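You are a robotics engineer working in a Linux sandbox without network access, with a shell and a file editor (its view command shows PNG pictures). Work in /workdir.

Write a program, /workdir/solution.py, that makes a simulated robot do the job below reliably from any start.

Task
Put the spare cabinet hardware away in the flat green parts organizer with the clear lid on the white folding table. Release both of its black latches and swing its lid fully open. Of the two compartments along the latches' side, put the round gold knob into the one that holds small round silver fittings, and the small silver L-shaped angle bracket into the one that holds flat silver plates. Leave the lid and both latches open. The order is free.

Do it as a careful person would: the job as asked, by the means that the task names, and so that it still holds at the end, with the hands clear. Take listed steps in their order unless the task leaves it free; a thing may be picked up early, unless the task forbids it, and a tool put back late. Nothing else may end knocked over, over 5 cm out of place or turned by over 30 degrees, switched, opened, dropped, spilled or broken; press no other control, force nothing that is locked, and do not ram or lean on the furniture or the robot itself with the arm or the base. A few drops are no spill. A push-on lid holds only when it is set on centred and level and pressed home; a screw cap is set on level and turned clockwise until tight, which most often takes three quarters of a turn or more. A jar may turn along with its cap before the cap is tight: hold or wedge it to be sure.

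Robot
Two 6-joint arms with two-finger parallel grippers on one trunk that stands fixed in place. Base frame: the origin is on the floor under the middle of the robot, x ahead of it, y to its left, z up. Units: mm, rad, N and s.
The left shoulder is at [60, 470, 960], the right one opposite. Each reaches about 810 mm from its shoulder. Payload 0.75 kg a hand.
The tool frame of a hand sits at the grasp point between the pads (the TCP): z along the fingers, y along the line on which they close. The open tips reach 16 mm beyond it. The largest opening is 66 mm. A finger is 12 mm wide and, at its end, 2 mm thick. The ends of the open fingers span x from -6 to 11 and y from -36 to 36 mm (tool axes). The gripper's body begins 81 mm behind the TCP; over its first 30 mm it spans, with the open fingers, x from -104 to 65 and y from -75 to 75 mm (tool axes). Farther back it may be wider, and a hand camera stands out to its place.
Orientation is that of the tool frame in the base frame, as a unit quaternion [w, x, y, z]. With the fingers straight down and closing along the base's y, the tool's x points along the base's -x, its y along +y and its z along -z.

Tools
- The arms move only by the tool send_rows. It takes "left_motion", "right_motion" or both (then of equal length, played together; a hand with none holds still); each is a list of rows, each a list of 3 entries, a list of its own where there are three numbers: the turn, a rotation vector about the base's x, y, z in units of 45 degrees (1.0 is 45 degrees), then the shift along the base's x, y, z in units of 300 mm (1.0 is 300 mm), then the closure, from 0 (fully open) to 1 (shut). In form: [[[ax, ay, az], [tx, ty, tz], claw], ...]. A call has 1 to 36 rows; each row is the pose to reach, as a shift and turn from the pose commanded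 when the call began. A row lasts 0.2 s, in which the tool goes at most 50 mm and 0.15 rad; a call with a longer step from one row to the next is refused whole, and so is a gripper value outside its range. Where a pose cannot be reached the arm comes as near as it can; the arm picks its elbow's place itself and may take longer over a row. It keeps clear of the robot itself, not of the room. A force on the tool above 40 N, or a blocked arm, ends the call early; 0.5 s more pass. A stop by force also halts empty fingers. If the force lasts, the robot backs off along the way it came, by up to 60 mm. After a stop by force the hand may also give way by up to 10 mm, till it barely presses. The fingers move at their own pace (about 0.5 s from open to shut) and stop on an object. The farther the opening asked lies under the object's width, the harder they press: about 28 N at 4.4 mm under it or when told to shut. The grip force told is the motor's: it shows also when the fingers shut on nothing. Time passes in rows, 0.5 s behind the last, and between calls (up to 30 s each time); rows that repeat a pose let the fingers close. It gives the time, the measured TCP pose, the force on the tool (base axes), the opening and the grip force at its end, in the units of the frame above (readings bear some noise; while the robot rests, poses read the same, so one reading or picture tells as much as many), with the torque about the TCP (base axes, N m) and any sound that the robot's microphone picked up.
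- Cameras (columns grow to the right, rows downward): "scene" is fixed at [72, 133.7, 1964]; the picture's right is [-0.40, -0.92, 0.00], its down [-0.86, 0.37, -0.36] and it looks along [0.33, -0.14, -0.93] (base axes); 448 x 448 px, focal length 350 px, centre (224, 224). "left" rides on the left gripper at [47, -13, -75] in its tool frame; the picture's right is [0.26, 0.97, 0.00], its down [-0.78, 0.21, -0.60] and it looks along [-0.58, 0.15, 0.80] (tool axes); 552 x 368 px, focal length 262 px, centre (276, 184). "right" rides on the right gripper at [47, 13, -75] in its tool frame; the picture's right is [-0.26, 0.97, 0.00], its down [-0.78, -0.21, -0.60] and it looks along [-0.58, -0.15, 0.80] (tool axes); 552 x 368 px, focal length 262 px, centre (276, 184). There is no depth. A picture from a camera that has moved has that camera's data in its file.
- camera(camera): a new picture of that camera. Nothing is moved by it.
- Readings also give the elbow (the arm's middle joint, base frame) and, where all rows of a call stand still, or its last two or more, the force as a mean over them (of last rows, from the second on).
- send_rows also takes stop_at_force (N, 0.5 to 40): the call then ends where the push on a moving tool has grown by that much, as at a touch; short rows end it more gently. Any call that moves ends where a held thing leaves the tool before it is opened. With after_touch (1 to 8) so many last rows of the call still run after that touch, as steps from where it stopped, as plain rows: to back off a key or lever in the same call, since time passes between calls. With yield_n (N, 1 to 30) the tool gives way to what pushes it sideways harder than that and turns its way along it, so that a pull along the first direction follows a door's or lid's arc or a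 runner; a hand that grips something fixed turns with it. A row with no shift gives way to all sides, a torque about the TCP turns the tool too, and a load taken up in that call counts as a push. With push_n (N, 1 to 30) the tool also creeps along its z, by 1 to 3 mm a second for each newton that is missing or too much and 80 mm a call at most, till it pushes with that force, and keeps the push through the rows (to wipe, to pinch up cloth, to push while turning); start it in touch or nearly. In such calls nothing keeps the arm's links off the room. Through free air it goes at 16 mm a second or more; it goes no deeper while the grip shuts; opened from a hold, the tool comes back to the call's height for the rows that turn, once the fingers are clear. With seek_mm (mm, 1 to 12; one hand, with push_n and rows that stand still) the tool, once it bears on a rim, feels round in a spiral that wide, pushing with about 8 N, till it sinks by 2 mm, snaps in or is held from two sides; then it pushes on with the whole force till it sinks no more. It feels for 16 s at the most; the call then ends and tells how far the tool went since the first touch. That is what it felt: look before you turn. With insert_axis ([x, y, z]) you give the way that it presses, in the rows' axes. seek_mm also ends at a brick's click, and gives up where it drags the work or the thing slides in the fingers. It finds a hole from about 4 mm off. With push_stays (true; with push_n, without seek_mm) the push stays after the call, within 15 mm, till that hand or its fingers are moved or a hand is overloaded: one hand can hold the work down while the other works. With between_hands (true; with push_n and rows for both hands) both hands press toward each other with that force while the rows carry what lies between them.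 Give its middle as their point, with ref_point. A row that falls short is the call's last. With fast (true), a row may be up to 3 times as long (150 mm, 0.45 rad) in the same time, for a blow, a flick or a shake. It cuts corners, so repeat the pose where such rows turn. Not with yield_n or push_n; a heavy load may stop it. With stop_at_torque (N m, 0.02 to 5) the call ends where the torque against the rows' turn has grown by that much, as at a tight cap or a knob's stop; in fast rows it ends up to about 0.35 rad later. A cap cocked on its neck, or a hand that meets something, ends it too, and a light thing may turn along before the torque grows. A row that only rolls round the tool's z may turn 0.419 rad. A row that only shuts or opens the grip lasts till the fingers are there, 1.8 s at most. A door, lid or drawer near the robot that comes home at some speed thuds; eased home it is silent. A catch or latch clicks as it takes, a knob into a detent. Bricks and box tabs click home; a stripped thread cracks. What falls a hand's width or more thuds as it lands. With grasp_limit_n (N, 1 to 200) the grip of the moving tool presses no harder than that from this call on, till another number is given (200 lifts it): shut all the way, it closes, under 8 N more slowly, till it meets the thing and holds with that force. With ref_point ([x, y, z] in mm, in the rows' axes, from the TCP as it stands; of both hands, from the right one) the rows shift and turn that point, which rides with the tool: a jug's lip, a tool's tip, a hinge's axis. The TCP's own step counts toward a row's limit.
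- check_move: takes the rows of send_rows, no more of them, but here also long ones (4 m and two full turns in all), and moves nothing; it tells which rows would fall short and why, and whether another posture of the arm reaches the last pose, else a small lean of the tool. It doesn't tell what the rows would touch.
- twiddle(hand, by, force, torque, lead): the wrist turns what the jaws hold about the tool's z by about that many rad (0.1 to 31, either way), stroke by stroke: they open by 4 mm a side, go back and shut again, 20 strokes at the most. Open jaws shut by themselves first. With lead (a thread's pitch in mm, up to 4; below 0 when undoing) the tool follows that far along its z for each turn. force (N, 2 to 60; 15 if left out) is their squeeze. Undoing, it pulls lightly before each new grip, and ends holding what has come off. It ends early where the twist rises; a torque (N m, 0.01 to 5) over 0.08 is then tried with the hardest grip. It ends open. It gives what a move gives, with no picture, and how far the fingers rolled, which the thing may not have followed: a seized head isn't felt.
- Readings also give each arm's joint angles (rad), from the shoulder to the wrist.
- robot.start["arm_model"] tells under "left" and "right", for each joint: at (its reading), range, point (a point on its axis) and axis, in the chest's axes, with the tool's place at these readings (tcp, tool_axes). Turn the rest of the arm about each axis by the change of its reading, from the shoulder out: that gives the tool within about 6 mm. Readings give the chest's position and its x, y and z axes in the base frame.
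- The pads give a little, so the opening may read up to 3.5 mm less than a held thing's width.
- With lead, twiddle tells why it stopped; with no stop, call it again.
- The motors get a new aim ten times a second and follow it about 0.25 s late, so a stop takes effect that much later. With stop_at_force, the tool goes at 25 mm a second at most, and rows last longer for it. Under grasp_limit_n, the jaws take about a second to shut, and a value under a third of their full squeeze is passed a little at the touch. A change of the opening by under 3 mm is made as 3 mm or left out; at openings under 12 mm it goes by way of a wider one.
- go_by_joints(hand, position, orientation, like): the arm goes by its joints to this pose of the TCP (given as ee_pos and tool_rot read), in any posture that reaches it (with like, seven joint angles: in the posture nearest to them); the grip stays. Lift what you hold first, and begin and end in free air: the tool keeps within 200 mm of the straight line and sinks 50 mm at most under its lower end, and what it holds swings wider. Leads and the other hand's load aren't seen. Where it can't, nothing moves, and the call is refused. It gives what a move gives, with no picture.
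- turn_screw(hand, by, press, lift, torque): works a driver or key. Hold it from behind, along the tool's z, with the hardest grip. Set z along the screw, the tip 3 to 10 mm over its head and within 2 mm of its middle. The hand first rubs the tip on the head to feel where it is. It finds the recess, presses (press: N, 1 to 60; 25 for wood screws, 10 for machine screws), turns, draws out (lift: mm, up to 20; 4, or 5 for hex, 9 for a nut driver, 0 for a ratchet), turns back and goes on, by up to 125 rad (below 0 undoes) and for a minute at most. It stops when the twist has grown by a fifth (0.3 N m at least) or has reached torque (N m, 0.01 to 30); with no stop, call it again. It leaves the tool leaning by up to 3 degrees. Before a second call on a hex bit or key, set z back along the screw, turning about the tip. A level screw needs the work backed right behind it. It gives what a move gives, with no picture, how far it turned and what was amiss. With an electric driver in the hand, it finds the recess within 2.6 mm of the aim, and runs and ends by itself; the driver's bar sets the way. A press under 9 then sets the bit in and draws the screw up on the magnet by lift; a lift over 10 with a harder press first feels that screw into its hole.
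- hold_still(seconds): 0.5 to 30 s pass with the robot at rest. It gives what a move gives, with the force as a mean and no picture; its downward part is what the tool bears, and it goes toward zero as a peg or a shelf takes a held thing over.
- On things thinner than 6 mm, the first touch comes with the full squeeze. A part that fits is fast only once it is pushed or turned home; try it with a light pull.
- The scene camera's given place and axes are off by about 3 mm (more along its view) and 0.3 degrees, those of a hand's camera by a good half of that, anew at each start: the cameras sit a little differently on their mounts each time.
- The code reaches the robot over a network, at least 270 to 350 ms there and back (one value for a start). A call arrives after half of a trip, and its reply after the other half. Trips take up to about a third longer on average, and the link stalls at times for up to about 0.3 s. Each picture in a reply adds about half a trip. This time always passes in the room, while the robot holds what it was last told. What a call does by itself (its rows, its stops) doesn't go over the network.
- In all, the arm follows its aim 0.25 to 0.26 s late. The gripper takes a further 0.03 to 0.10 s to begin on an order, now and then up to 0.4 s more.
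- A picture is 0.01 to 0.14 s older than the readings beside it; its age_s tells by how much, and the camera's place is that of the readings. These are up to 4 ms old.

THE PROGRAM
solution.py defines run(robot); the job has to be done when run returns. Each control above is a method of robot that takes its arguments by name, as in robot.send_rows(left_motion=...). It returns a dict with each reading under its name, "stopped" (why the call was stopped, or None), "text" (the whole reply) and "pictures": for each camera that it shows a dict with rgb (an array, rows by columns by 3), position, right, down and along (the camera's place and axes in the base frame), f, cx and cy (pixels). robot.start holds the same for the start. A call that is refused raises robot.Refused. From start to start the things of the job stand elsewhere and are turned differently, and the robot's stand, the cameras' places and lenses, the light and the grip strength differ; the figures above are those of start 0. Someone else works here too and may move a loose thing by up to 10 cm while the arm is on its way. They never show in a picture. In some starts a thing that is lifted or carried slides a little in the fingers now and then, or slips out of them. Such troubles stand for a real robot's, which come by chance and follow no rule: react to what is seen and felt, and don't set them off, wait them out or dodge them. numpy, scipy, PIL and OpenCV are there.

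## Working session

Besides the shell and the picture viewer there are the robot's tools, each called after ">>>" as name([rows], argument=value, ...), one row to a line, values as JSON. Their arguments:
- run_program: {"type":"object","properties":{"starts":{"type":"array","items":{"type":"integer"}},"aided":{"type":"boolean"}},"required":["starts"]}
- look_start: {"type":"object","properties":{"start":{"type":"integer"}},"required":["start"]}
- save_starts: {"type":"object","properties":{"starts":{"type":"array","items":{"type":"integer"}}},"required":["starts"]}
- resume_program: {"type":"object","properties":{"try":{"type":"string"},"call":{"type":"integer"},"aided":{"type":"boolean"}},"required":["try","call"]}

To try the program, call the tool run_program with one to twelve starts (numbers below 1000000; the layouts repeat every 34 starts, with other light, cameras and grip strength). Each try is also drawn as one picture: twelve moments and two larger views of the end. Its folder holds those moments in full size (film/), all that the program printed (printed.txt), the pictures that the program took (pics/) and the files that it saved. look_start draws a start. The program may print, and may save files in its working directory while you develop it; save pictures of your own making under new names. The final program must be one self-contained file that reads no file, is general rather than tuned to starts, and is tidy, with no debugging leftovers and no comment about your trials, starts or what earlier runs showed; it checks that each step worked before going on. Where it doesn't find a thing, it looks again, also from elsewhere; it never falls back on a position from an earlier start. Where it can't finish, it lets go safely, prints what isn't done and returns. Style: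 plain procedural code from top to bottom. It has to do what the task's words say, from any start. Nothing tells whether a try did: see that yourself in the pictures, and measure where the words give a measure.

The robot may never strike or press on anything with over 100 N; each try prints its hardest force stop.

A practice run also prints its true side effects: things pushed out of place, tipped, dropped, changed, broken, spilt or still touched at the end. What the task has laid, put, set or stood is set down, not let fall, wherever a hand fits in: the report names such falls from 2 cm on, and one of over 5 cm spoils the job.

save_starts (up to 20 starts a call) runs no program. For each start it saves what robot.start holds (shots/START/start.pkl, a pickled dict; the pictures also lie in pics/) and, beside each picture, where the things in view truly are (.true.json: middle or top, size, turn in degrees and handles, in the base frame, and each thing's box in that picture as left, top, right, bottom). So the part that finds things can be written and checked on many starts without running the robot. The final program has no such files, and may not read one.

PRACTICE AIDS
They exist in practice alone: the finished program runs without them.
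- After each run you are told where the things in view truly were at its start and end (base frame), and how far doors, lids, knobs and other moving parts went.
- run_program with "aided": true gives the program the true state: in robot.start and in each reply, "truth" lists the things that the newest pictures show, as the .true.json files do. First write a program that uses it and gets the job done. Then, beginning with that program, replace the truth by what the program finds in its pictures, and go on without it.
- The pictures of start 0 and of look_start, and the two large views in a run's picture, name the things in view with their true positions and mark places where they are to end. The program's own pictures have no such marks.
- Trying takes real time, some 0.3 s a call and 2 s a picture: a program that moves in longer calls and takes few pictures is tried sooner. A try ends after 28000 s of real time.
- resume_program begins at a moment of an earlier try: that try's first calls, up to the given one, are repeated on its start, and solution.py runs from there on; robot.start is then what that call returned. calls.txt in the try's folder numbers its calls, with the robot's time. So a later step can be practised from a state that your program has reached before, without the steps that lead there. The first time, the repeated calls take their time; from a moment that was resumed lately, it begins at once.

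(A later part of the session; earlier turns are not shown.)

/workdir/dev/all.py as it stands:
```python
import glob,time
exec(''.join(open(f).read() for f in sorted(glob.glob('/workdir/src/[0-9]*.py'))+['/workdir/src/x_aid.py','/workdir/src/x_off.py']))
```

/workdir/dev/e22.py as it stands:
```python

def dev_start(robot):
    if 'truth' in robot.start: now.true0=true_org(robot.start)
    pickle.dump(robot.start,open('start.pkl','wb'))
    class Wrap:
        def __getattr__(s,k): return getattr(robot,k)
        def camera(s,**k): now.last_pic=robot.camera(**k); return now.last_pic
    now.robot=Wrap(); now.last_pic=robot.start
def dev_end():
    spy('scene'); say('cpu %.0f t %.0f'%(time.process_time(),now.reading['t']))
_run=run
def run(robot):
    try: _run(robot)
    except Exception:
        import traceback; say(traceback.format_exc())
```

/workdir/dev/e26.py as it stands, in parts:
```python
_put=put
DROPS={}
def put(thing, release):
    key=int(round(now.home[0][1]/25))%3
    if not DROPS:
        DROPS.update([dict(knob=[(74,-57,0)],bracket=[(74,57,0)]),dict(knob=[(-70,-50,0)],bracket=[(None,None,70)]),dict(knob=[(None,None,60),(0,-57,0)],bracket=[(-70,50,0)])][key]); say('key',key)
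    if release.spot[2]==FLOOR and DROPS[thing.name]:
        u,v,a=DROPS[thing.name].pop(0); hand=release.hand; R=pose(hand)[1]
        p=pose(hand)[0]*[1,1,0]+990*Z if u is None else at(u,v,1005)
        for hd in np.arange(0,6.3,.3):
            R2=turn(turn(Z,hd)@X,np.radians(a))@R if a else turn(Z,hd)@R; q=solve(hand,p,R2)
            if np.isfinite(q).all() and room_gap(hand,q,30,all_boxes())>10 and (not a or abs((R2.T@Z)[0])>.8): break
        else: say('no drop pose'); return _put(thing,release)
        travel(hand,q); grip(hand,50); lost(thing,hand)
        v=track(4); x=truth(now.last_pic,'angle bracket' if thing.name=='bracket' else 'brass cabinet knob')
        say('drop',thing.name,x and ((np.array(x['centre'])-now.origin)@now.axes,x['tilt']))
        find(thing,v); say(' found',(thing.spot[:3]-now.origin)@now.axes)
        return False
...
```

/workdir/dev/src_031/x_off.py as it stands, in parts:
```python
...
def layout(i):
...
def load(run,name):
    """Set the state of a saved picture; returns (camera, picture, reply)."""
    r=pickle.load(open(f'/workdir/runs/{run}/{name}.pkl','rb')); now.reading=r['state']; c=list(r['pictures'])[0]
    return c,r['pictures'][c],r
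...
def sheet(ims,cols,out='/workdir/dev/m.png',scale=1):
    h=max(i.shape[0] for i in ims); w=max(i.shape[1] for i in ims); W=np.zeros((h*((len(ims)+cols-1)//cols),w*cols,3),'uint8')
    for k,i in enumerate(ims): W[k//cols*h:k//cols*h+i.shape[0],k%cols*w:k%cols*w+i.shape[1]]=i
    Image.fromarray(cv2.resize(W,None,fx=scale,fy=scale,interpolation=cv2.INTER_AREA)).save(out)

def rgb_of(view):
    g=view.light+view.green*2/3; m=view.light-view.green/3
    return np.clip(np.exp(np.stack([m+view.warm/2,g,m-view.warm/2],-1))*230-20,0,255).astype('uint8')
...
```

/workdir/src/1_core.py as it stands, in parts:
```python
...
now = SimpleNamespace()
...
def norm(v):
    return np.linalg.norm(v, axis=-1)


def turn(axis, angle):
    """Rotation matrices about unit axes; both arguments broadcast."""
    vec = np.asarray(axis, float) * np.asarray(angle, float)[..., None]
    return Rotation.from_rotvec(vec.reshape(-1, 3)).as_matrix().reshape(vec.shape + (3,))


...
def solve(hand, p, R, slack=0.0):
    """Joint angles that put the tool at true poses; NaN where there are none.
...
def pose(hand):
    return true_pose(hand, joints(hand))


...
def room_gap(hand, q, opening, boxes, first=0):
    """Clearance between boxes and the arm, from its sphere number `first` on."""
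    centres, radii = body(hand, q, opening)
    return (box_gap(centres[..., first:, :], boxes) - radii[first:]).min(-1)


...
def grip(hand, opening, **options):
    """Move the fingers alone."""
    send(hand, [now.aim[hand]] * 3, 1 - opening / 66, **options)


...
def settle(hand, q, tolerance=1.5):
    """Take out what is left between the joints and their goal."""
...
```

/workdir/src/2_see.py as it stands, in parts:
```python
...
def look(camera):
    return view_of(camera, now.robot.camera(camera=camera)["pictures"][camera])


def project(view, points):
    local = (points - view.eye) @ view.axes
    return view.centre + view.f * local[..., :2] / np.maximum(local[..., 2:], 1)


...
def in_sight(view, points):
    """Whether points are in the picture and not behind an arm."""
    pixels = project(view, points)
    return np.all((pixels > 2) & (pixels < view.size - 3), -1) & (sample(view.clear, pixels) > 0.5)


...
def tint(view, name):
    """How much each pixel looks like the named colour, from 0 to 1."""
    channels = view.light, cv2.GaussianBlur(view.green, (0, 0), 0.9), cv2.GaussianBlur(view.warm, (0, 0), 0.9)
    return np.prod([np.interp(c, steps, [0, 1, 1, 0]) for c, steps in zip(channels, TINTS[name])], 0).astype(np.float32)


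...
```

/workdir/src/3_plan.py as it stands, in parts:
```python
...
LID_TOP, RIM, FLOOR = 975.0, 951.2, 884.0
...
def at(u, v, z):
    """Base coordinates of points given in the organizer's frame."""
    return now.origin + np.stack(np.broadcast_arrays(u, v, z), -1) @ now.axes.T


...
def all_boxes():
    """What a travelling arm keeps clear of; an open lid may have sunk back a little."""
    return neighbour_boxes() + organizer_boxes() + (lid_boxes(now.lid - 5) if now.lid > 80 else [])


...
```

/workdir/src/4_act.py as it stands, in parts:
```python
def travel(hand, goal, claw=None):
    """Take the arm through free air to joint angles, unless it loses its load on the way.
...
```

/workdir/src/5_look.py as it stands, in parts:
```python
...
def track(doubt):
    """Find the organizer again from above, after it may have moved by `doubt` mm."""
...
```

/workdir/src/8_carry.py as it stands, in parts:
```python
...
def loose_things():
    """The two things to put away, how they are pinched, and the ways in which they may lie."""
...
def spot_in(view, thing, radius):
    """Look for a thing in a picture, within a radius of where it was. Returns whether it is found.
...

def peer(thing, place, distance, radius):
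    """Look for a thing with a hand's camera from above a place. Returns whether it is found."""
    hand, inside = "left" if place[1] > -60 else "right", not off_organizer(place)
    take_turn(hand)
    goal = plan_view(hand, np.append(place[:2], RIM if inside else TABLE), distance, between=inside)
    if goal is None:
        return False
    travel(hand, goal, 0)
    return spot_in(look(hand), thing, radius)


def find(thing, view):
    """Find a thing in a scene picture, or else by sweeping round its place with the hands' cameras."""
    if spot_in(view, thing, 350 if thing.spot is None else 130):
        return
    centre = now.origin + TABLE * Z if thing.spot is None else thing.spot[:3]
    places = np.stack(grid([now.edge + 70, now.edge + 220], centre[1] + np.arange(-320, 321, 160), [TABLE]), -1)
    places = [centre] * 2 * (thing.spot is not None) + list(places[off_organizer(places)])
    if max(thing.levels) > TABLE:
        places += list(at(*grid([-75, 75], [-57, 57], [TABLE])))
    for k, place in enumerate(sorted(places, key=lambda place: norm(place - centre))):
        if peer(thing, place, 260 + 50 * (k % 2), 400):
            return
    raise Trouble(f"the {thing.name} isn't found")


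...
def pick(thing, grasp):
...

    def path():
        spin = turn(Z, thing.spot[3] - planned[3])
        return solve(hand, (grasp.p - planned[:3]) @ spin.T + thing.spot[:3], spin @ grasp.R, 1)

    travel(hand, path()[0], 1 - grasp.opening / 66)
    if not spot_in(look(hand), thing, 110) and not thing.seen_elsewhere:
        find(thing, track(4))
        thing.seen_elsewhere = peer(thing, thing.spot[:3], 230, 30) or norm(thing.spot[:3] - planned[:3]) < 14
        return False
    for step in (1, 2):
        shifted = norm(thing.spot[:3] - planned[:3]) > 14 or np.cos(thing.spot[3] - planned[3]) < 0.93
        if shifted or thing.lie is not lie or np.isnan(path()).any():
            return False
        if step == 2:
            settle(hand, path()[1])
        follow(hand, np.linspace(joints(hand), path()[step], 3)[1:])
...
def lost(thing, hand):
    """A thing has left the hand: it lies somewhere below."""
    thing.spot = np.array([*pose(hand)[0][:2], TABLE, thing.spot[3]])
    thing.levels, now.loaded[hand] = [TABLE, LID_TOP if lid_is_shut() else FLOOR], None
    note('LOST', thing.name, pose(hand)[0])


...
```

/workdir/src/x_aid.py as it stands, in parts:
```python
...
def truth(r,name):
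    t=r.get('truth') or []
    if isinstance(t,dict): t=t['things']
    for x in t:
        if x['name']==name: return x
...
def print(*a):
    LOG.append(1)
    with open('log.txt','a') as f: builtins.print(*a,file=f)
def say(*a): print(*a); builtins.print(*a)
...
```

```bash
cd /workdir; cat > dev/v20.py <<'E'
exec(open('/workdir/dev/all.py').read())
ims=[]
for s in (17,1,11):
    fs=sorted(glob.glob(f'/workdir/runs/042_start{s}/spot*.pkl'),key=lambda f:int(f.split('spot')[-1][:-4])); n=0
    for f in fs:
        d=pickle.load(open(f,'rb')); x=d['true']
        if not x or FLOOR not in d['levels'] or not d['view']['close']: continue
        v=SimpleNamespace(**{k:(a.astype('float32') if getattr(a,'size',0)>999 else a) for k,a in d['view'].items()})
        if not in_sight(v,np.array(x['centre'])): continue
        im=rgb_of(v); c=project(v,np.array(x['centre'])).astype(int); cv2.circle(im,tuple(c.tolist()),45,(255,0,0),1)
        ims.append(im); n+=1; print(f,x['centre'],x['tilt'])
        if n==2: break
sheet(ims,3,'/tmp/a.png')
E
python dev/v20.py
```

```text
/workdir/runs/042_start17/spot154.pkl [453.0, -6.0, 886.0] 135
/workdir/runs/042_start17/spot155.pkl [453.0, -6.0, 886.0] 135
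/workdir/runs/042_start1/spot157.pkl [373.0, 20.0, 899.0] 90
/workdir/runs/042_start11/spot142.pkl [487.0, 140.0, 899.0] 90
/workdir/runs/042_start11/spot145.pkl [487.0, 140.0, 899.0] 90
```

View /tmp/a.png

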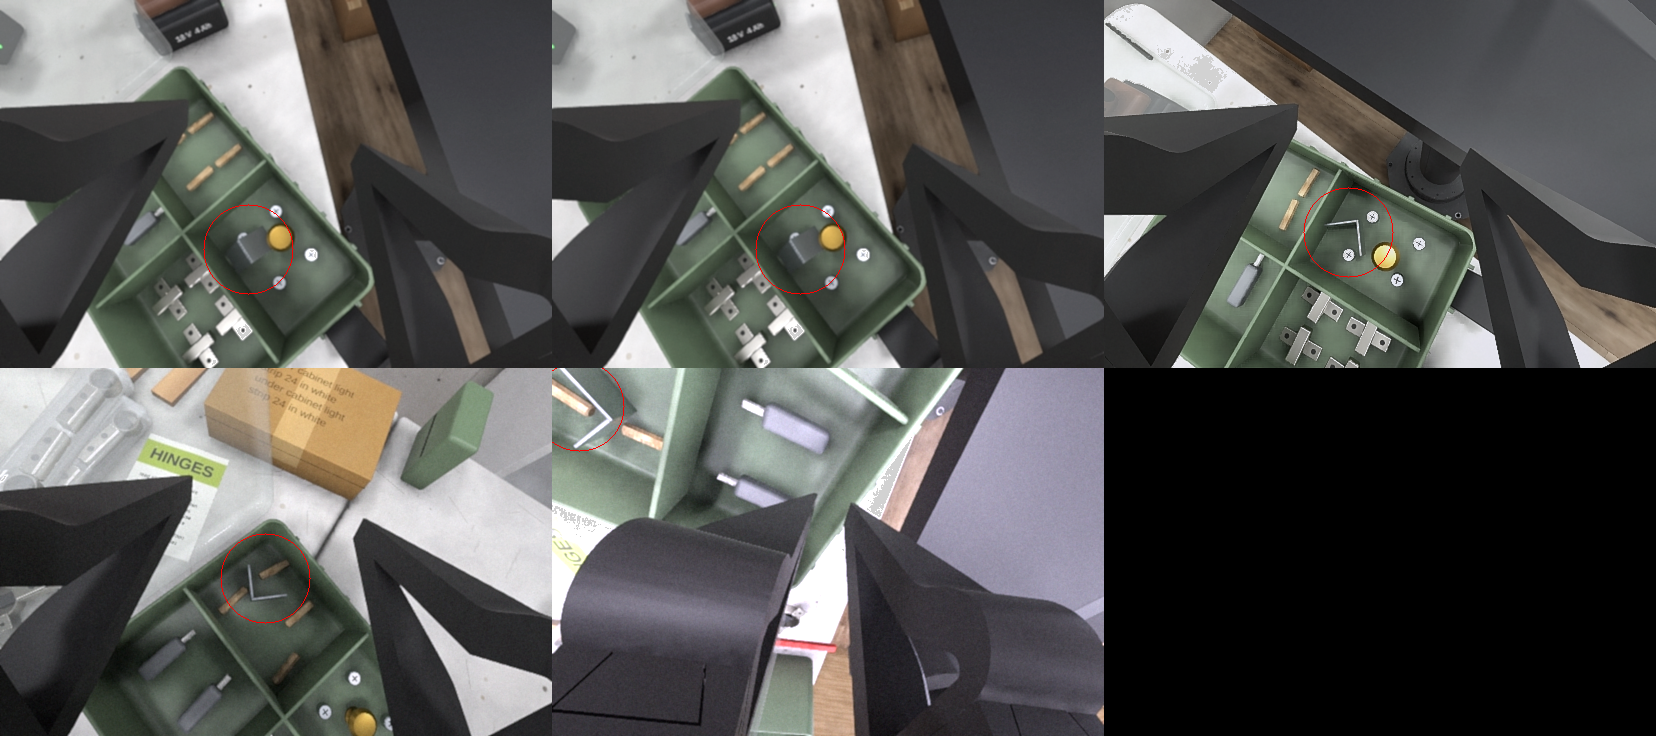

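```bash
cd /workdir; export OMP_NUM_THREADS=1; cat > dev/v21.py <<'E'
exec(open('/workdir/dev/all.py').read())
for f in ['042_start17/spot154','042_start1/spot157','042_start11/spot142']:
    d=pickle.load(open(f'/workdir/runs/{f}.pkl','rb')); x=d['true']
    v=SimpleNamespace(**{k:(a.astype('float32') if getattr(a,'size',0)>999 else a) for k,a in d['view'].items()})
    now.origin,now.axes,now.edge=d['origin'],d['axes'],d['edge']
    b=loose_things()[1]; b.spot=d['spot']; b.levels=d['levels']; print(f,x['centre'],b.spot)
    print(spot_in(v,b,80))
    px=project(v,np.array(x['centre'])).astype(int); w=np.s_[px[1]-35:px[1]+35,px[0]-35:px[0]+35]
    m=(v.green[w]<0.01)&(v.warm[w]<0.02); print(m.sum(),[np.round(np.percentile(c[w][m],[10,50,90]),2) for c in (v.light,v.green,v.warm)] if m.any() else '', tint(v,'steel')[w].sum())
E
python dev/v21.py 2>&1 | sed 's/np.float64//g'
```

```text
042_start17/spot154 [453.0, -6.0, 886.0] [413.8   0.9 880.    0.6]
    spot bracket [459.7  -3.3 884.    0.8] -27.26 
    spot bracket [432.7  -8.5 884.    2. ] 112.60 tipped
False
225 [array([-0.6, -0.3, -0.1]), array([-0., -0.,  0.]), array([-0.1, -0.1, -0.1])] 301.1731
042_start1/spot157 [373.0, 20.0, 899.0] [357.7  62.  880.   -0.6]
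    spot bracket [284.   76.6 880.    2.7] -274.48 
    spot bracket [301.4 118.7 884.    5.2] -163.27 tipped
False
295 [array([-0.2,  0. ,  0.1]), array([-0.,  0.,  0.]), array([-0.1, -0. ,  0. ])] 36.337753
042_start11/spot142 [487.0, 140.0, 899.0] [452.8 111.8 880.    5.7]
    spot bracket [473.8 144.  884.    1.1] -122.07 
    spot bracket [485.2 137.5 884.    5.3] 480.95 tipped
True
180 [array([-0.7, -0.4, -0.3]), array([-0., -0.,  0.]), array([-0.1, -0.1, -0.1])] 196.93423
```

```bash
cd /workdir; export OMP_NUM_THREADS=1; python - <<'E'
p='/workdir/src/8_carry.py'; s=open(p).read()
s=s.replace('''def peer(thing, place, distance, radius):
    """Look for a thing with a hand's camera from above a place. Returns whether it is found."""''','''def peer(thing, place, distance, radii):
    """Look for a thing from above a place, in widening circles round where it was. Returns whether it is found."""''')
s=s.replace('''    travel(hand, goal, 0)
    return spot_in(look(hand), thing, radius)
''','''    travel(hand, goal, 0)
    view = look(hand)
    return any(spot_in(view, thing, radius) for radius in radii)
''')
s=s.replace("260 + 50 * (k % 2), 400)","260 + 50 * (k % 2), [80, 400])").replace("peer(thing, thing.spot[:3], 230, 30)","peer(thing, thing.spot[:3], 230, [30])")
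open(p,'w').write(s)
E
python - <<'E'
exec(open('/workdir/dev/all.py').read())
H=[]
for i in (30,31,32,33,14):
    layout(i); H.append(now.origin[:2].round().tolist())
src='''_put=put
DROPS=[]
def put(thing, release):
    k=np.argmin(norm(np.array(%s)-now.home[0][:2]))
    if not DROPS and norm(np.array(%s)[k]-now.home[0][:2])<12 and thing.name=='knob' and release.spot[2]==FLOOR:
        DROPS.append(1); u,v=[(22,-92),(-24,22),(126,-92),(-128,92),(-22,-22)][k]; hand=release.hand; R=pose(hand)[1]
        for hd in np.arange(0,6.3,.3):
            q=solve(hand,at(u,v,992),turn(Z,hd)@R)
            if np.isfinite(q).all() and room_gap(hand,q,30,all_boxes())>2: break
        else: say('no drop pose'); return _put(thing,release)
        travel(hand,q); settle(hand,q); grip(hand,50); lost(thing,hand)
        v=track(4); x=truth(now.last_pic,'brass cabinet knob')
        say('drop',thing.name,x and ((np.array(x['centre'])-now.origin)@now.axes,x['tilt']))
        find(thing,v); say(' found',(thing.spot[:3]-now.origin)@now.axes)
        return False
    return _put(thing,release)
'''%(H,H)+open('/workdir/dev/e22.py').read()
open('/workdir/dev/e27.py','w').write(src); print(H)
E
./mk e27
```

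```text
[[488.0, -25.0], [495.0, -54.0], [443.0, -38.0], [373.0, -122.0], [429.0, -43.0]]
```

>>> run_program(starts=[30,31,32,33,37,28,60,47,82], aided=true)

```text
start 30: the program ran to its end; ended at 456 s after 245 calls; force stops 0; side effects: none; picture: runs/043_start30/film.png
truly, at the start (base frame, mm): organizer left latch middle [524.0, 142.0, 957.0], turned to 0.0 degrees (shut 0.0, open 60.0); organizer right latch middle [396.0, 118.0, 957.0], turned to 0.0 degrees (shut 0.0, open 60.0); organizer lid middle [489.0, -25.0, 970.0], turned to -0.0 degrees (shut 0.0, open 105.0); brass cabinet knob middle [443.0, 210.0, 893.0], turned 14.0 degrees; angle bracket middle [355.0, 224.0, 900.0], turned 107.0 degrees; green parts cup middle [370.0, 460.0, 935.0], turned -90.0 degrees; impact driver middle [430.0, -300.0, 1018.0], turned 10.0 degrees; cam fitting middle [355.0, 475.0, 890.0], turned -95.0 degrees; cam fitting middle [354.0, 446.0, 890.0], turned -88.0 degrees; twist drill bit middle [350.0, -470.0, 884.0], turned -90.0 degrees; cam fitting middle [385.0, 475.0, 890.0], turned -93.0 degrees; cam fitting middle [386.0, 444.0, 890.0], turned -93.0 degrees; impact driver chuck middle [509.0, -286.0, 1071.0], turned to 0.0 degrees (shut 0.0, open 360.0); carpenter pencil middle [367.0, 380.0, 883.0], turned 0.0 degrees; lid middle [600.0, -490.0, 1120.0], turned -90.0 degrees; plinth clip pack middle [450.0, 590.0, 896.0], turned 0.0 degrees
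truly, at the end (base frame, mm): organizer left latch middle [490.0, 199.0, 941.0], turned to 60.0 degrees (shut 0.0, open 60.0); organizer right latch middle [363.0, 172.0, 941.0], turned to 60.0 degrees (shut 0.0, open 60.0); organizer lid middle [508.0, -203.0, 1107.0], turned to 102.5 degrees (shut 0.0, open 105.0); brass cabinet knob middle [391.0, 66.0, 897.0], turned 9.0 degrees; organizer's front right compartment top [394.0, 65.0, 884.0], turned -166.0 degrees; angle bracket middle [518.0, 88.0, 907.0], turned 25.0 degrees; organizer's front left compartment top [505.0, 88.0, 884.0], turned -166.0 degrees; green parts cup middle [370.0, 460.0, 935.0], turned -90.0 degrees; cam fitting middle [355.0, 475.0, 890.0], turned -95.0 degrees; cam fitting middle [354.0, 446.0, 890.0], turned -88.0 degrees; twist drill bit middle [350.0, -470.0, 884.0], turned -90.0 degrees; cam fitting middle [385.0, 475.0, 890.0], turned -93.0 degrees; cam fitting middle [386.0, 444.0, 890.0], turned -93.0 degrees; impact driver middle [430.0, -300.0, 1018.0], turned 10.0 degrees; carpenter pencil middle [367.0, 380.0, 883.0], turned 0.0 degrees; lid middle [600.0, -490.0, 1120.0], turned -90.0 degrees
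truly, parts that move: organizer left latch turns from 0 (shut) to 60 (open) degrees: 0 at the start, 0 to 60 on the way, 60 at the end; organizer right latch turns from 0 (shut) to 60 (open) degrees: 0 at the start, 0 to 60 on the way, 60 at the end; organizer lid turns from 0 (shut) to 105 (open) degrees: -0 at the start, -0 to 102.5 on the way, 102.5 at the end; impact driver chuck turns from 0 (shut) to 360 (open) degrees: 0 at the start, 0 to 0 on the way, 0 at the end; impact driver battery release catch turns from 0 (shut) to 14 (open) degrees: -0 at the start, -0 to -0 on the way, -0 at the end
no drop pose
cpu 95 t 452

start 31: the program ran to its end; ended at 493 s after 289 calls; force stops 0; side effects: none; picture: runs/043_start31/film.png
truly, at the start (base frame, mm): organizer left latch middle [578.0, 95.0, 957.0], turned to 0.0 degrees (shut 0.0, open 60.0); organizer right latch middle [449.0, 110.0, 957.0], turned to 0.0 degrees (shut 0.0, open 60.0); organizer lid middle [495.0, -54.0, 970.0], turned to -0.0 degrees (shut 0.0, open 105.0); brass cabinet knob middle [540.0, 213.0, 893.0], turned -149.0 degrees; organizer's front right compartment top [447.0, 26.0, 884.0], turned 175.0 degrees; angle bracket middle [465.0, 208.0, 900.0], turned 131.0 degrees; green parts cup middle [470.0, 460.0, 935.0], turned -90.0 degrees; twist drill bit middle [450.0, -470.0, 884.0], turned -90.0 degrees; impact driver middle [530.0, -300.0, 1018.0], turned 10.0 degrees; cam fitting middle [485.0, 475.0, 890.0], turned -93.0 degrees; cam fitting middle [486.0, 444.0, 890.0], turned -93.0 degrees; carpenter pencil middle [467.0, 380.0, 883.0], turned 0.0 degrees; impact driver chuck middle [609.0, -286.0, 1071.0], turned to 0.0 degrees (shut 0.0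, open 360.0); cup hinge middle [500.0, 300.0, 888.0], turned -30.0 degrees; plinth clip pack middle [550.0, 590.0, 896.0], turned 0.0 degrees; impact driver battery middle [535.0, -299.0, 908.0], turned 10.0 degrees
truly, at the end (base frame, mm): organizer left latch middle [537.0, 168.0, 944.0], turned to 52.9 degrees (shut 0.0, open 60.0); organizer right latch middle [408.0, 151.0, 941.0], turned to 60.0 degrees (shut 0.0, open 60.0); organizer lid middle [532.0, -239.0, 1105.0], turned to 105.0 degrees (shut 0.0, open 105.0); brass cabinet knob middle [433.0, 40.0, 897.0], turned -109.0 degrees; organizer's front right compartment top [432.0, 42.0, 884.0], turned -169.0 degrees; angle bracket middle [538.0, 53.0, 906.0], turned -129.0 degrees; organizer's front left compartment top [545.0, 59.0, 884.0], turned -169.0 degrees; twist drill bit middle [450.0, -470.0, 884.0], turned -90.0 degrees; impact driver middle [530.0, -300.0, 1018.0], turned 10.0 degrees; carpenter pencil middle [468.0, 380.0, 883.0], turned 0.0 degrees
truly, parts that move: organizer left latch turns from 0 (shut) to 60 (open) degrees: 0 at the start, 0 to 60 on the way, 52.9 at the end; organizer right latch turns from 0 (shut) to 60 (open) degrees: 0 at the start, 0 to 60 on the way, 60 at the end; organizer lid turns from 0 (shut) to 105 (open) degrees: -0 at the start, -0 to 105 on the way, 105 at the end; impact driver chuck turns from 0 (shut) to 360 (open) degrees: 0 at the start, 0 to 0 on the way, 0 at the end; impact driver battery release catch turns from 0 (shut) to 14 (open) degrees: -0 at the start, -0 to -0 on the way, -0 at the end; open hinge carton front flap turns from 0 (shut) to 120 (open) degrees: 62 at the start, 61.2 to 62 on the way, 61.2 at the end; blue drill direction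 switch slides from 0 (shut) to 7 (open) mm: 0 at the start, 0 to 0 on the way, 0 at the end; impact driver direction switch slides from 0 (shut) to 7 (open) mm: 0 at the start, 0 to 0 on the way, 0 at the end
no drop pose
cpu 89 t 489

start 32: the program ran to its end; ended at 504 s after 262 calls; force stops 1, the hardest at 40 N; side effects: knob brass was dropped, not set down; brass cabinet knob was let fall 7 cm into its place; picture: runs/043_start32/film.png
truly, at the start (base frame, mm): organizer left latch middle [495.0, 124.0, 957.0], turned to 0.0 degrees (shut 0.0, open 60.0); organizer right latch middle [365.0, 114.0, 957.0], turned to 0.0 degrees (shut 0.0, open 60.0); organizer lid middle [442.0, -38.0, 970.0], turned to -0.0 degrees (shut 0.0, open 105.0); brass cabinet knob middle [392.0, 200.0, 893.0], turned -106.0 degrees; organizer's front right compartment top [379.0, 32.0, 884.0], turned -174.0 degrees; angle bracket middle [317.0, 217.0, 900.0], turned -116.0 degrees; organizer's front left compartment top [493.0, 40.0, 884.0], turned -174.0 degrees; green parts cup middle [370.0, 460.0, 935.0], turned -90.0 degrees; impact driver middle [430.0, -300.0, 1018.0], turned 10.0 degrees; cam fitting middle [355.0, 475.0, 890.0], turned -95.0 degrees; cam fitting middle [354.0, 446.0, 890.0], turned -88.0 degrees; impact driver trigger middle [463.0, -294.0, 1025.0], slid to -0.0 (shut 0.0, open 8.0); twist drill bit middle [350.0, -470.0, 884.0], turned -90.0 degrees; cam fitting middle [385.0, 475.0, 890.0], turned -93.0 degrees; cam fitting middle [386.0, 444.0, 890.0], turned -93.0 degrees; impact driver chuck middle [509.0, -286.0, 1071.0], turned to 0.0 degrees (shut 0.0, open 360.0)
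truly, at the end (base frame, mm): organizer left latch middle [458.0, 177.0, 941.0], turned to 60.0 degrees (shut 0.0, open 60.0); organizer right latch middle [331.0, 149.0, 949.0], turned to 41.7 degrees (shut 0.0, open 60.0); organizer lid middle [461.0, -228.0, 1107.0], turned to 103.5 degrees (shut 0.0, open 105.0); brass cabinet knob middle [423.0, 108.0, 898.0], turned -159.0 degrees; organizer's front right compartment top [356.0, 47.0, 884.0], turned -168.0 degrees; angle bracket middle [469.0, 64.0, 910.0], turned -127.0 degrees; organizer's front left compartment top [469.0, 66.0, 884.0], turned -168.0 degrees; twist drill bit middle [350.0, -470.0, 884.0], turned -90.0 degrees; impact driver middle [430.0, -300.0, 1018.0], turned 10.0 degrees; lid middle [600.0, -490.0, 1120.0], turned -90.0 degrees; impact driver trigger middle [463.0, -294.0, 1025.0], slid to -0.0 (shut 0.0, open 8.0); impact driver chuck middle [509.0, -286.0, 1071.0], turned to 0.0 degrees (shut 0.0, open 360.0); cup hinge middle [400.0, 300.0, 888.0], turned -30.0 degrees; water bottle middle [600.0, -490.0, 1001.0], turned -90.0 degrees; impact driver battery middle [435.0, -299.0, 908.0], turned 10.0 degrees
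truly, parts that move: organizer left latch turns from 0 (shut) to 60 (open) degrees: 0 at the start, 0 to 60 on the way, 60 at the end; organizer right latch turns from 0 (shut) to 60 (open) degrees: 0 at the start, 0 to 60 on the way, 41.7 at the end; organizer lid turns from 0 (shut) to 105 (open) degrees: -0 at the start, -0 to 103.5 on the way, 103.5 at the end; impact driver trigger slides from 0 (shut) to 8 (open) mm: -0 at the start, -0 to -0 on the way, -0 at the end; impact driver chuck turns from 0 (shut) to 360 (open) degrees: 0 at the start, 0 to 0 on the way, 0 at the end; open hinge carton front flap turns from 0 (shut) to 120 (open) degrees: 61.6 at the start, 61.1 to 61.6 on the way, 61.1 at the end; open hinge carton right flap turns from 0 (shut) to 120 (open) degrees: 92 at the start, 92 to 92.1 on the way, 92.1 at the end; impact driver battery release catch turns from 0 (shut) to 14 (open) degrees: -0 at the start, -0 to -0 on the way, -0 at the end
drop knob (array([119.4, -13.9, 898. ]), 75)
 found [123.1 -18.2 884. ]
Setback: no hand can bring the knob to its compartment.
Setback: no hand can bring the knob to its compartment.
Setback: no hand can bring the knob to its compartment.
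Setback: no hand can bring the knob to its compartment.
Not done: the knob isn't put away.
cpu 113 t 503

start 33: the program ran to its end; ended at 396 s after 220 calls; force stops 0; side effects: none; picture: runs/043_start33/film.png
truly, at the start (base frame, mm): organizer left latch middle [216.0, -57.0, 957.0], turned to 0.0 degrees (shut 0.0, open 60.0); organizer right latch middle [215.0, -187.0, 957.0], turned to 0.0 degrees (shut 0.0, open 60.0); organizer lid middle [373.0, -123.0, 970.0], turned to -0.0 degrees (shut 0.0, open 105.0); brass cabinet knob middle [360.0, 90.0, 893.0], turned 70.0 degrees; organizer's front right compartment top [299.0, -179.0, 884.0], turned -89.0 degrees; angle bracket middle [297.0, 46.0, 900.0], turned -91.0 degrees; organizer's front left compartment top [299.0, -65.0, 884.0], turned -89.0 degrees; impact driver middle [380.0, -400.0, 1018.0], turned 10.0 degrees; impact driver chuck middle [459.0, -386.0, 1071.0], turned to 0.0 degrees (shut 0.0, open 360.0); green parts cup middle [320.0, 360.0, 935.0], turned -90.0 degrees; impact driver battery middle [385.0, -399.0, 908.0], turned 10.0 degrees; lid middle [550.0, -590.0, 1120.0], turned -90.0 degrees; plinth clip pack middle [400.0, 490.0, 896.0], turned 0.0 degrees; cam fitting middle [305.0, 375.0, 890.0], turned -95.0 degrees; cam fitting middle [335.0, 375.0, 890.0], turned -93.0 degrees; twist drill bit middle [300.0, -570.0, 884.0], turned -90.0 degrees
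truly, at the end (base frame, mm): organizer left latch middle [152.0, -73.0, 941.0], turned to 60.0 degrees (shut 0.0, open 60.0); organizer right latch middle [170.0, -202.0, 941.0], turned to 59.7 degrees (shut 0.0, open 60.0); organizer lid middle [561.0, -82.0, 1105.0], turned to 105.0 degrees (shut 0.0, open 105.0); brass cabinet knob middle [278.0, -183.0, 897.0], turned -48.0 degrees; organizer's front right compartment top [279.0, -179.0, 884.0], turned -80.0 degrees; angle bracket middle [264.0, -63.0, 914.0], turned -157.0 degrees; organizer's front left compartment top [263.0, -66.0, 884.0], turned -80.0 degrees; impact driver middle [380.0, -400.0, 1018.0], turned 10.0 degrees; impact driver direction switch middle [391.0, -402.0, 1039.0], slid to 0.0 (shut 0.0, open 7.0); impact driver trigger middle [413.0, -394.0, 1025.0], slid to -0.0 (shut 0.0, open 8.0); impact driver chuck middle [459.0, -386.0, 1071.0], turned to 0.0 degrees (shut 0.0, open 360.0); twist drill bit middle [300.0, -570.0, 884.0], turned -90.0 degrees; lid middle [550.0, -590.0, 1120.0], turned -90.0 degrees; green parts cup middle [320.0, 360.0, 935.0], turned -90.0 degrees; plinth clip pack middle [400.0, 490.0, 896.0], turned 0.0 degrees; impact driver battery middle [385.0, -399.0, 908.0], turned 10.0 degrees
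truly, parts that move: organizer left latch turns from 0 (shut) to 60 (open) degrees: 0 at the start, 0 to 60 on the way, 60 at the end; organizer right latch turns from 0 (shut) to 60 (open) degrees: 0 at the start, 0 to 60 on the way, 59.7 at the end; organizer lid turns from 0 (shut) to 105 (open) degrees: -0 at the start, -0 to 105 on the way, 105 at the end; impact driver chuck turns from 0 (shut) to 360 (open) degrees: 0 at the start, 0 to 0 on the way, 0 at the end; impact driver direction switch slides from 0 (shut) to 7 (open) mm: -0 at the start, -0 to -0 on the way, 0 at the end; impact driver trigger slides from 0 (shut) to 8 (open) mm: -0 at the start, -0 to -0 on the way, -0 at the end
drop knob (array([-131.9,   89.5,  897. ]), 0)
 found [-129.3   92.5  884. ]
cpu 40 t 390

start 37: the program ran to its end; ended at 1064 s after 512 calls; force stops 0; side effects: none; picture: runs/043_start37/film.png
truly, at the start (base frame, mm): organizer left latch middle [600.0, -196.0, 957.0], turned to 0.0 degrees (shut 0.0, open 60.0); organizer right latch middle [518.0, -96.0, 957.0], turned to 0.0 degrees (shut 0.0, open 60.0); organizer lid middle [437.0, -246.0, 970.0], turned to -0.0 degrees (shut 0.0, open 105.0); brass cabinet knob middle [444.0, 15.0, 893.0], turned -28.0 degrees; organizer's front right compartment top [458.0, -155.0, 884.0], turned 131.0 degrees; angle bracket middle [345.0, 3.0, 900.0], turned -180.0 degrees; organizer's front left compartment top [531.0, -243.0, 884.0], turned 131.0 degrees; impact driver middle [430.0, -500.0, 1018.0], turned 10.0 degrees; impact driver chuck middle [509.0, -486.0, 1071.0], turned to 0.0 degrees (shut 0.0, open 360.0); impact driver battery middle [435.0, -499.0, 908.0], turned 10.0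 degrees; door damper middle [390.0, -364.0, 891.0], turned 131.0 degrees; plinth clip pack middle [450.0, 390.0, 896.0], turned 0.0 degrees; impact driver battery release catch middle [494.0, -489.0, 908.0], turned to -0.0 degrees (shut 0.0, open 14.0); green parts cup middle [370.0, 260.0, 935.0], turned -90.0 degrees; fluted dowel middle [330.0, -291.0, 889.0], turned 134.0 degrees; door damper middle [439.0, -324.0, 891.0], turned 133.0 degrees
truly, at the end (base frame, mm): organizer left latch middle [578.0, -84.0, 941.0], turned to 60.0 degrees (shut 0.0, open 60.0); organizer right latch middle [465.0, -20.0, 941.0], turned to 60.0 degrees (shut 0.0, open 60.0); organizer lid middle [324.0, -401.0, 1106.0], turned to 104.3 degrees (shut 0.0, open 105.0); brass cabinet knob middle [421.0, -125.0, 897.0], turned 56.0 degrees; organizer's front right compartment top [417.0, -120.0, 884.0], turned 152.0 degrees; organizer's front left compartment top [516.0, -177.0, 884.0], turned 152.0 degrees; impact driver middle [430.0, -500.0, 1018.0], turned 10.0 degrees; impact driver chuck middle [509.0, -486.0, 1071.0], turned to 0.0 degrees (shut 0.0, open 360.0); twist drill bit middle [350.0, -670.0, 884.0], turned -90.0 degrees; impact driver battery middle [435.0, -499.0, 908.0], turned 10.0 degrees; lid middle [600.0, -690.0, 1120.0], turned -90.0 degrees; impact driver battery release catch middle [494.0, -489.0, 908.0], turned to -0.0 degrees (shut 0.0, open 14.0); fluted dowel middle [339.0, -294.0, 889.0], turned 155.0 degrees; fluted dowel middle [300.0, -269.0, 889.0], turned 147.0 degrees; plinth clip pack middle [450.0, 390.0, 896.0], turned 0.0 degrees; water bottle middle [600.0, -690.0, 1001.0], turned -90.0 degrees
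truly, parts that move: organizer left latch turns from 0 (shut) to 60 (open) degrees: 0 at the start, 0 to 60 on the way, 60 at the end; organizer right latch turns from 0 (shut) to 60 (open) degrees: 0 at the start, 0 to 60 on the way, 60 at the end; organizer lid turns from 0 (shut) to 105 (open) degrees: -0 at the start, -0 to 105 on the way, 104.3 at the end; impact driver chuck turns from 0 (shut) to 360 (open) degrees: 0 at the start, 0 to 0 on the way, 0 at the end; impact driver battery release catch turns from 0 (shut) to 14 (open) degrees: -0 at the start, -0 to -0 on the way, -0 at the end; impact driver direction switch slides from 0 (shut) to 7 (open) mm: 0 at the start, 0 to 0 on the way, 0 at the end; impact driver trigger slides from 0 (shut) to 8 (open) mm: -0 at the start, -0 to -0 on the way, -0 at the end
Setback: the bracket can't be picked up.
Setback: the bracket can't be picked up.
Setback: the bracket can't be picked up.
Setback: the bracket can't be picked up.
Not done: the bracket isn't put away.
cpu 253 t 1062

start 28: the program ran to its end; ended at 649 s after 325 calls; force stops 1, the hardest at 40 N; side effects: none; picture: runs/043_start28/film.png
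truly, at the start (base frame, mm): organizer left latch middle [454.0, -121.0, 957.0], turned to 0.0 degrees (shut 0.0, open 60.0); organizer right latch middle [583.0, -107.0, 957.0], turned to 0.0 degrees (shut 0.0, open 60.0); organizer lid middle [501.0, 43.0, 970.0], turned to -0.0 degrees (shut 0.0, open 105.0); brass cabinet knob middle [505.0, 304.0, 893.0], turned 104.0 degrees; angle bracket middle [445.0, 302.0, 900.0], turned 10.0 degrees; green parts cup middle [470.0, 560.0, 935.0], turned -90.0 degrees; carpenter pencil middle [467.0, 480.0, 883.0], turned 0.0 degrees; twist drill bit middle [450.0, -370.0, 884.0], turned -90.0 degrees; cam fitting middle [485.0, 575.0, 890.0], turned -93.0 degrees; cup hinge middle [500.0, 400.0, 888.0], turned -30.0 degrees; impact driver middle [530.0, -200.0, 1018.0], turned 10.0 degrees; plinth clip pack middle [550.0, 690.0, 896.0], turned 0.0 degrees; impact driver chuck middle [609.0, -186.0, 1071.0], turned to 0.0 degrees (shut 0.0, open 360.0); hinge pack middle [640.0, 452.0, 893.0], turned 1.0 degrees; hinge pack middle [660.0, 475.0, 919.0], turned 9.0 degrees; door damper middle [428.0, 147.0, 891.0], turned 8.0 degrees
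truly, at the end (base frame, mm): organizer left latch middle [391.0, -97.0, 941.0], turned to 60.0 degrees (shut 0.0, open 60.0); organizer right latch middle [519.0, -122.0, 941.0], turned to 60.0 degrees (shut 0.0, open 60.0); organizer lid middle [533.0, 286.0, 1105.0], turned to 104.6 degrees (shut 0.0, open 105.0); brass cabinet knob middle [532.0, -8.0, 897.0], turned 35.0 degrees; organizer's front right compartment top [533.0, -11.0, 884.0], turned -9.0 degrees; angle bracket middle [418.0, 14.0, 907.0], turned -21.0 degrees; organizer's front left compartment top [421.0, 11.0, 884.0], turned -9.0 degrees; green parts cup middle [470.0, 560.0, 935.0], turned -90.0 degrees; carpenter pencil middle [468.0, 480.0, 883.0], turned 0.0 degrees; twist drill bit middle [450.0, -370.0, 884.0], turned -90.0 degrees; cup hinge middle [500.0, 400.0, 888.0], turned -30.0 degrees
truly, parts that move: organizer left latch turns from 0 (shut) to 60 (open) degrees: 0 at the start, 0 to 60 on the way, 60 at the end; organizer right latch turns from 0 (shut) to 60 (open) degrees: 0 at the start, 0 to 60 on the way, 60 at the end; organizer lid turns from 0 (shut) to 105 (open) degrees: -0 at the start, -0 to 104.6 on the way, 104.6 at the end; impact driver chuck turns from 0 (shut) to 360 (open) degrees: 0 at the start, 0 to 0 on the way, 0 at the end; open hinge carton right flap turns from 0 (shut) to 120 (open) degrees: 92 at the start, 92 to 92.1 on the way, 92.1 at the end; open hinge carton front flap turns from 0 (shut) to 120 (open) degrees: 61.9 at the start, 60.9 to 61.9 on the way, 60.9 at the end; impact driver battery release catch turns from 0 (shut) to 14 (open) degrees: -0 at the start, -0 to -0 on the way, -0 at the end; impact driver trigger slides from 0 (shut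) to 8 (open) mm: -0 at the start, -0 to -0 on the way, -0 at the end
cpu 132 t 645

start 60: the program ran to its end; ended at 1946 s after 455 calls; force stops 1, the hardest at 46 N; side effects: none; picture: runs/043_start60/film.png
truly, at the start (base frame, mm): organizer left latch middle [478.0, -144.0, 957.0], turned to 0.0 degrees (shut 0.0, open 60.0); organizer right latch middle [559.0, -43.0, 957.0], turned to 0.0 degrees (shut 0.0, open 60.0); organizer lid middle [395.0, 5.0, 970.0], turned to -0.0 degrees (shut 0.0, open 105.0); brass cabinet knob middle [364.0, 255.0, 893.0], turned -137.0 degrees; angle bracket middle [288.0, 237.0, 900.0], turned 34.0 degrees; organizer's front left compartment top [417.0, -86.0, 884.0], turned 53.0 degrees; green parts cup middle [320.0, 510.0, 935.0], turned -90.0 degrees; lid middle [550.0, -440.0, 1120.0], turned -90.0 degrees; impact driver middle [380.0, -250.0, 1018.0], turned 10.0 degrees; cam fitting middle [304.0, 496.0, 890.0], turned -88.0 degrees; cam fitting middle [336.0, 494.0, 890.0], turned -93.0 degrees; cam fitting middle [305.0, 525.0, 890.0], turned -95.0 degrees; cam fitting middle [335.0, 525.0, 890.0], turned -93.0 degrees; carpenter pencil middle [317.0, 430.0, 883.0], turned 0.0 degrees; twist drill bit middle [300.0, -420.0, 884.0], turned -90.0 degrees; impact driver chuck middle [459.0, -236.0, 1071.0], turned to 0.0 degrees (shut 0.0, open 360.0)
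truly, at the end (base frame, mm): organizer left latch middle [425.0, -161.0, 941.0], turned to 60.0 degrees (shut 0.0, open 60.0); organizer right latch middle [537.0, -95.0, 948.0], turned to 43.7 degrees (shut 0.0, open 60.0); organizer lid middle [395.0, 33.0, 970.0], turned to -0.0 degrees (shut 0.0, open 105.0); brass cabinet knob middle [455.0, 530.0, 893.0], turned -51.0 degrees; organizer's front right compartment top [480.0, -5.0, 884.0], turned 30.0 degrees; angle bracket middle [516.0, 515.0, 900.0], turned 67.0 degrees; green parts cup middle [320.0, 510.0, 935.0], turned -90.0 degrees; plinth clip pack middle [400.0, 640.0, 896.0], turned 0.0 degrees; carpenter pencil middle [318.0, 430.0, 883.0], turned 0.0 degrees; twist drill bit middle [300.0, -420.0, 884.0], turned -90.0 degrees; lid middle [550.0, -440.0, 1120.0], turned -90.0 degrees; cup hinge middle [350.0, 350.0, 888.0], turned -30.0 degrees; impact driver middle [380.0, -251.0, 1018.0], turned 9.0 degrees; water bottle middle [550.0, -440.0, 1001.0], turned -90.0 degrees; hinge pack middle [510.0, 425.0, 919.0], turned 9.0 degrees; impact driver chuck middle [459.0, -238.0, 1071.0], turned to 0.0 degrees (shut 0.0, open 360.0)
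truly, parts that move: organizer left latch turns from 0 (shut) to 60 (open) degrees: 0 at the start, 0 to 60 on the way, 60 at the end; organizer right latch turns from 0 (shut) to 60 (open) degrees: 0 at the start, 0 to 59.4 on the way, 43.7 at the end; organizer lid turns from 0 (shut) to 105 (open) degrees: -0 at the start, -0 to -0 on the way, -0 at the end; impact driver chuck turns from 0 (shut) to 360 (open) degrees: 0 at the start, 0 to 0 on the way, 0 at the end; open hinge carton front flap turns from 0 (shut) to 120 (open) degrees: 62 at the start, 62 to 62 on the way, 62 at the end; open hinge carton right flap turns from 0 (shut) to 120 (open) degrees: 92 at the start, 92 to 92 on the way, 92 at the end; impact driver battery release catch turns from 0 (shut) to 14 (open) degrees: -0 at the start, -0 to -0 on the way, -0 at the end; impact driver direction switch slides from 0 (shut) to 7 (open) mm: 0 at the start, 0 to 0 on the way, 0 at the end
Setback: the lid doesn't open.
Setback: the lid doesn't open.
Setback: the lid doesn't open.
Setback: the lid doesn't open.
Not done: the knob isn't put away.
Not done: the bracket isn't put away.
Not done: the lid isn't fully open.
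cpu 1127 t 1943

start 47: the program ran to its end; ended at 589 s after 275 calls; force stops 1, the hardest at 40 N; side effects: none; picture: runs/043_start47/film.png
truly, at the start (base frame, mm): organizer left latch middle [454.0, -182.0, 957.0], turned to 0.0 degrees (shut 0.0, open 60.0); organizer right latch middle [584.0, -189.0, 957.0], turned to 0.0 degrees (shut 0.0, open 60.0); organizer lid middle [528.0, -28.0, 970.0], turned to -0.0 degrees (shut 0.0, open 105.0); brass cabinet knob middle [443.0, 190.0, 893.0], turned 149.0 degrees; organizer's front right compartment top [581.0, -105.0, 884.0], turned -1.0 degrees; angle bracket middle [376.0, 189.0, 900.0], turned -51.0 degrees; organizer's front left compartment top [467.0, -99.0, 884.0], turned -1.0 degrees; green parts cup middle [370.0, 460.0, 935.0], turned -90.0 degrees; impact driver middle [430.0, -300.0, 1018.0], turned 10.0 degrees; cam fitting middle [355.0, 475.0, 890.0], turned -95.0 degrees; cam fitting middle [354.0, 446.0, 890.0], turned -88.0 degrees; twist drill bit middle [350.0, -470.0, 884.0], turned -90.0 degrees; cam fitting middle [385.0, 475.0, 890.0], turned -93.0 degrees; cam fitting middle [386.0, 444.0, 890.0], turned -93.0 degrees; impact driver chuck middle [509.0, -286.0, 1071.0], turned to 0.0 degrees (shut 0.0, open 360.0); carpenter pencil middle [367.0, 380.0, 883.0], turned 0.0 degrees
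truly, at the end (base frame, mm): organizer left latch middle [377.0, -167.0, 941.0], turned to 60.0 degrees (shut 0.0, open 60.0); organizer right latch middle [499.0, -213.0, 941.0], turned to 60.0 degrees (shut 0.0, open 60.0); organizer lid middle [581.0, 188.0, 1105.0], turned to 105.0 degrees (shut 0.0, open 105.0); brass cabinet knob middle [528.0, -111.0, 897.0], turned 156.0 degrees; organizer's front right compartment top [530.0, -106.0, 884.0], turned -19.0 degrees; angle bracket middle [428.0, -65.0, 909.0], turned -137.0 degrees; organizer's front left compartment top [424.0, -65.0, 884.0], turned -19.0 degrees; green parts cup middle [370.0, 460.0, 935.0], turned -90.0 degrees; twist drill bit middle [350.0, -470.0, 884.0], turned -90.0 degrees; plinth clip pack middle [450.0, 590.0, 896.0], turned 0.0 degrees; impact driver middle [429.0, -304.0, 1018.0], turned 9.0 degrees; carpenter pencil middle [367.0, 380.0, 883.0], turned 0.0 degrees; impact driver chuck middle [508.0, -291.0, 1071.0], turned to -0.0 degrees (shut 0.0, open 360.0); water bottle middle [600.0, -490.0, 1001.0], turned -90.0 degrees; cup hinge middle [400.0, 300.0, 888.0], turned -30.0 degrees; impact driver battery middle [434.0, -303.0, 908.0], turned 9.0 degrees
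truly, parts that move: organizer left latch turns from 0 (shut) to 60 (open) degrees: 0 at the start, 0 to 60 on the way, 60 at the end; organizer right latch turns from 0 (shut) to 60 (open) degrees: 0 at the start, 0 to 60 on the way, 60 at the end; organizer lid turns from 0 (shut) to 105 (open) degrees: -0 at the start, -0 to 105 on the way, 105 at the end; impact driver chuck turns from 0 (shut) to 360 (open) degrees: 0 at the start, 0 to 0 on the way, -0 at the end; impact driver battery release catch turns from 0 (shut) to 14 (open) degrees: -0 at the start, -0 to -0 on the way, -0 at the end; blue drill direction switch slides from 0 (shut) to 7 (open) mm: 0 at the start, 0 to 0 on the way, 0 at the end; impact driver direction switch slides from 0 (shut) to 7 (open) mm: 0 at the start, 0 to 0 on the way, 0 at the end; impact driver trigger slides from 0 (shut) to 8 (open) mm: -0 at the start, -0 to -0 on the way, -0 at the end
cpu 168 t 585

start 82: the program ran to its end; ended at 513 s after 281 calls; force stops 0; side effects: none; picture: runs/043_start82/film.png
truly, at the start (base frame, mm): organizer left latch middle [508.0, 108.0, 957.0], turned to 0.0 degrees (shut 0.0, open 60.0); organizer right latch middle [379.0, 120.0, 957.0], turned to 0.0 degrees (shut 0.0, open 60.0); organizer lid middle [429.0, -43.0, 970.0], turned to -0.0 degrees (shut 0.0, open 105.0); brass cabinet knob middle [394.0, 161.0, 893.0], turned -164.0 degrees; organizer's front right compartment top [379.0, 36.0, 884.0], turned 177.0 degrees; angle bracket middle [321.0, 160.0, 900.0], turned 175.0 degrees; organizer's front left compartment top [493.0, 26.0, 884.0], turned 177.0 degrees; impact driver middle [430.0, -350.0, 1018.0], turned 10.0 degrees; impact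 driver direction switch middle [441.0, -352.0, 1039.0], slid to 0.0 (shut 0.0, open 7.0); green parts cup middle [370.0, 410.0, 935.0], turned -90.0 degrees; impact driver chuck middle [509.0, -336.0, 1071.0], turned to 0.0 degrees (shut 0.0, open 360.0); cam fitting middle [355.0, 425.0, 890.0], turned -95.0 degrees; twist drill bit middle [350.0, -520.0, 884.0], turned -90.0 degrees; cam fitting middle [354.0, 396.0, 890.0], turned -88.0 degrees; cam fitting middle [385.0, 425.0, 890.0], turned -93.0 degrees; cam fitting middle [386.0, 394.0, 890.0], turned -93.0 degrees
truly, at the end (base frame, mm): organizer left latch middle [448.0, 172.0, 941.0], turned to 60.0 degrees (shut 0.0, open 60.0); organizer right latch middle [320.0, 150.0, 941.0], turned to 60.0 degrees (shut 0.0, open 60.0); organizer lid middle [451.0, -237.0, 1105.0], turned to 105.0 degrees (shut 0.0, open 105.0); brass cabinet knob middle [347.0, 43.0, 897.0], turned -75.0 degrees; organizer's front right compartment top [346.0, 42.0, 884.0], turned -168.0 degrees; angle bracket middle [466.0, 50.0, 908.0], turned -152.0 degrees; organizer's front left compartment top [459.0, 61.0, 884.0], turned -168.0 degrees; impact driver middle [430.0, -350.0, 1018.0], turned 10.0 degrees; green parts cup middle [370.0, 410.0, 935.0], turned -90.0 degrees; twist drill bit middle [350.0, -520.0, 884.0], turned -90.0 degrees; cam fitting middle [355.0, 425.0, 890.0], turned -95.0 degrees; cam fitting middle [385.0, 425.0, 890.0], turned -93.0 degrees; plinth clip pack middle [450.0, 540.0, 896.0], turned 0.0 degrees; lid middle [600.0, -540.0, 1120.0], turned -90.0 degrees; cam fitting middle [386.0, 394.0, 890.0], turned -93.0 degrees; impact driver chuck middle [509.0, -336.0, 1071.0], turned to 0.0 degrees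 (shut 0.0, open 360.0)
truly, parts that move: organizer left latch turns from 0 (shut) to 60 (open) degrees: 0 at the start, 0 to 60 on the way, 60 at the end; organizer right latch turns from 0 (shut) to 60 (open) degrees: 0 at the start, 0 to 60 on the way, 60 at the end; organizer lid turns from 0 (shut) to 105 (open) degrees: -0 at the start, -0 to 105 on the way, 105 at the end; impact driver direction switch slides from 0 (shut) to 7 (open) mm: 0 at the start, 0 to 0 on the way, 0 at the end; impact driver chuck turns from 0 (shut) to 360 (open) degrees: 0 at the start, 0 to 0 on the way, 0 at the end; impact driver battery release catch turns from 0 (shut) to 14 (open) degrees: -0 at the start, -0 to -0 on the way, -0 at the end; impact driver trigger slides from 0 (shut) to 8 (open) mm: -0 at the start, -0 to -0 on the way, -0 at the end; open hinge carton front flap turns from 0 (shut) to 120 (open) degrees: 62 at the start, 61.1 to 62 on the way, 61.1 at the end
no drop pose
cpu 114 t 509
```

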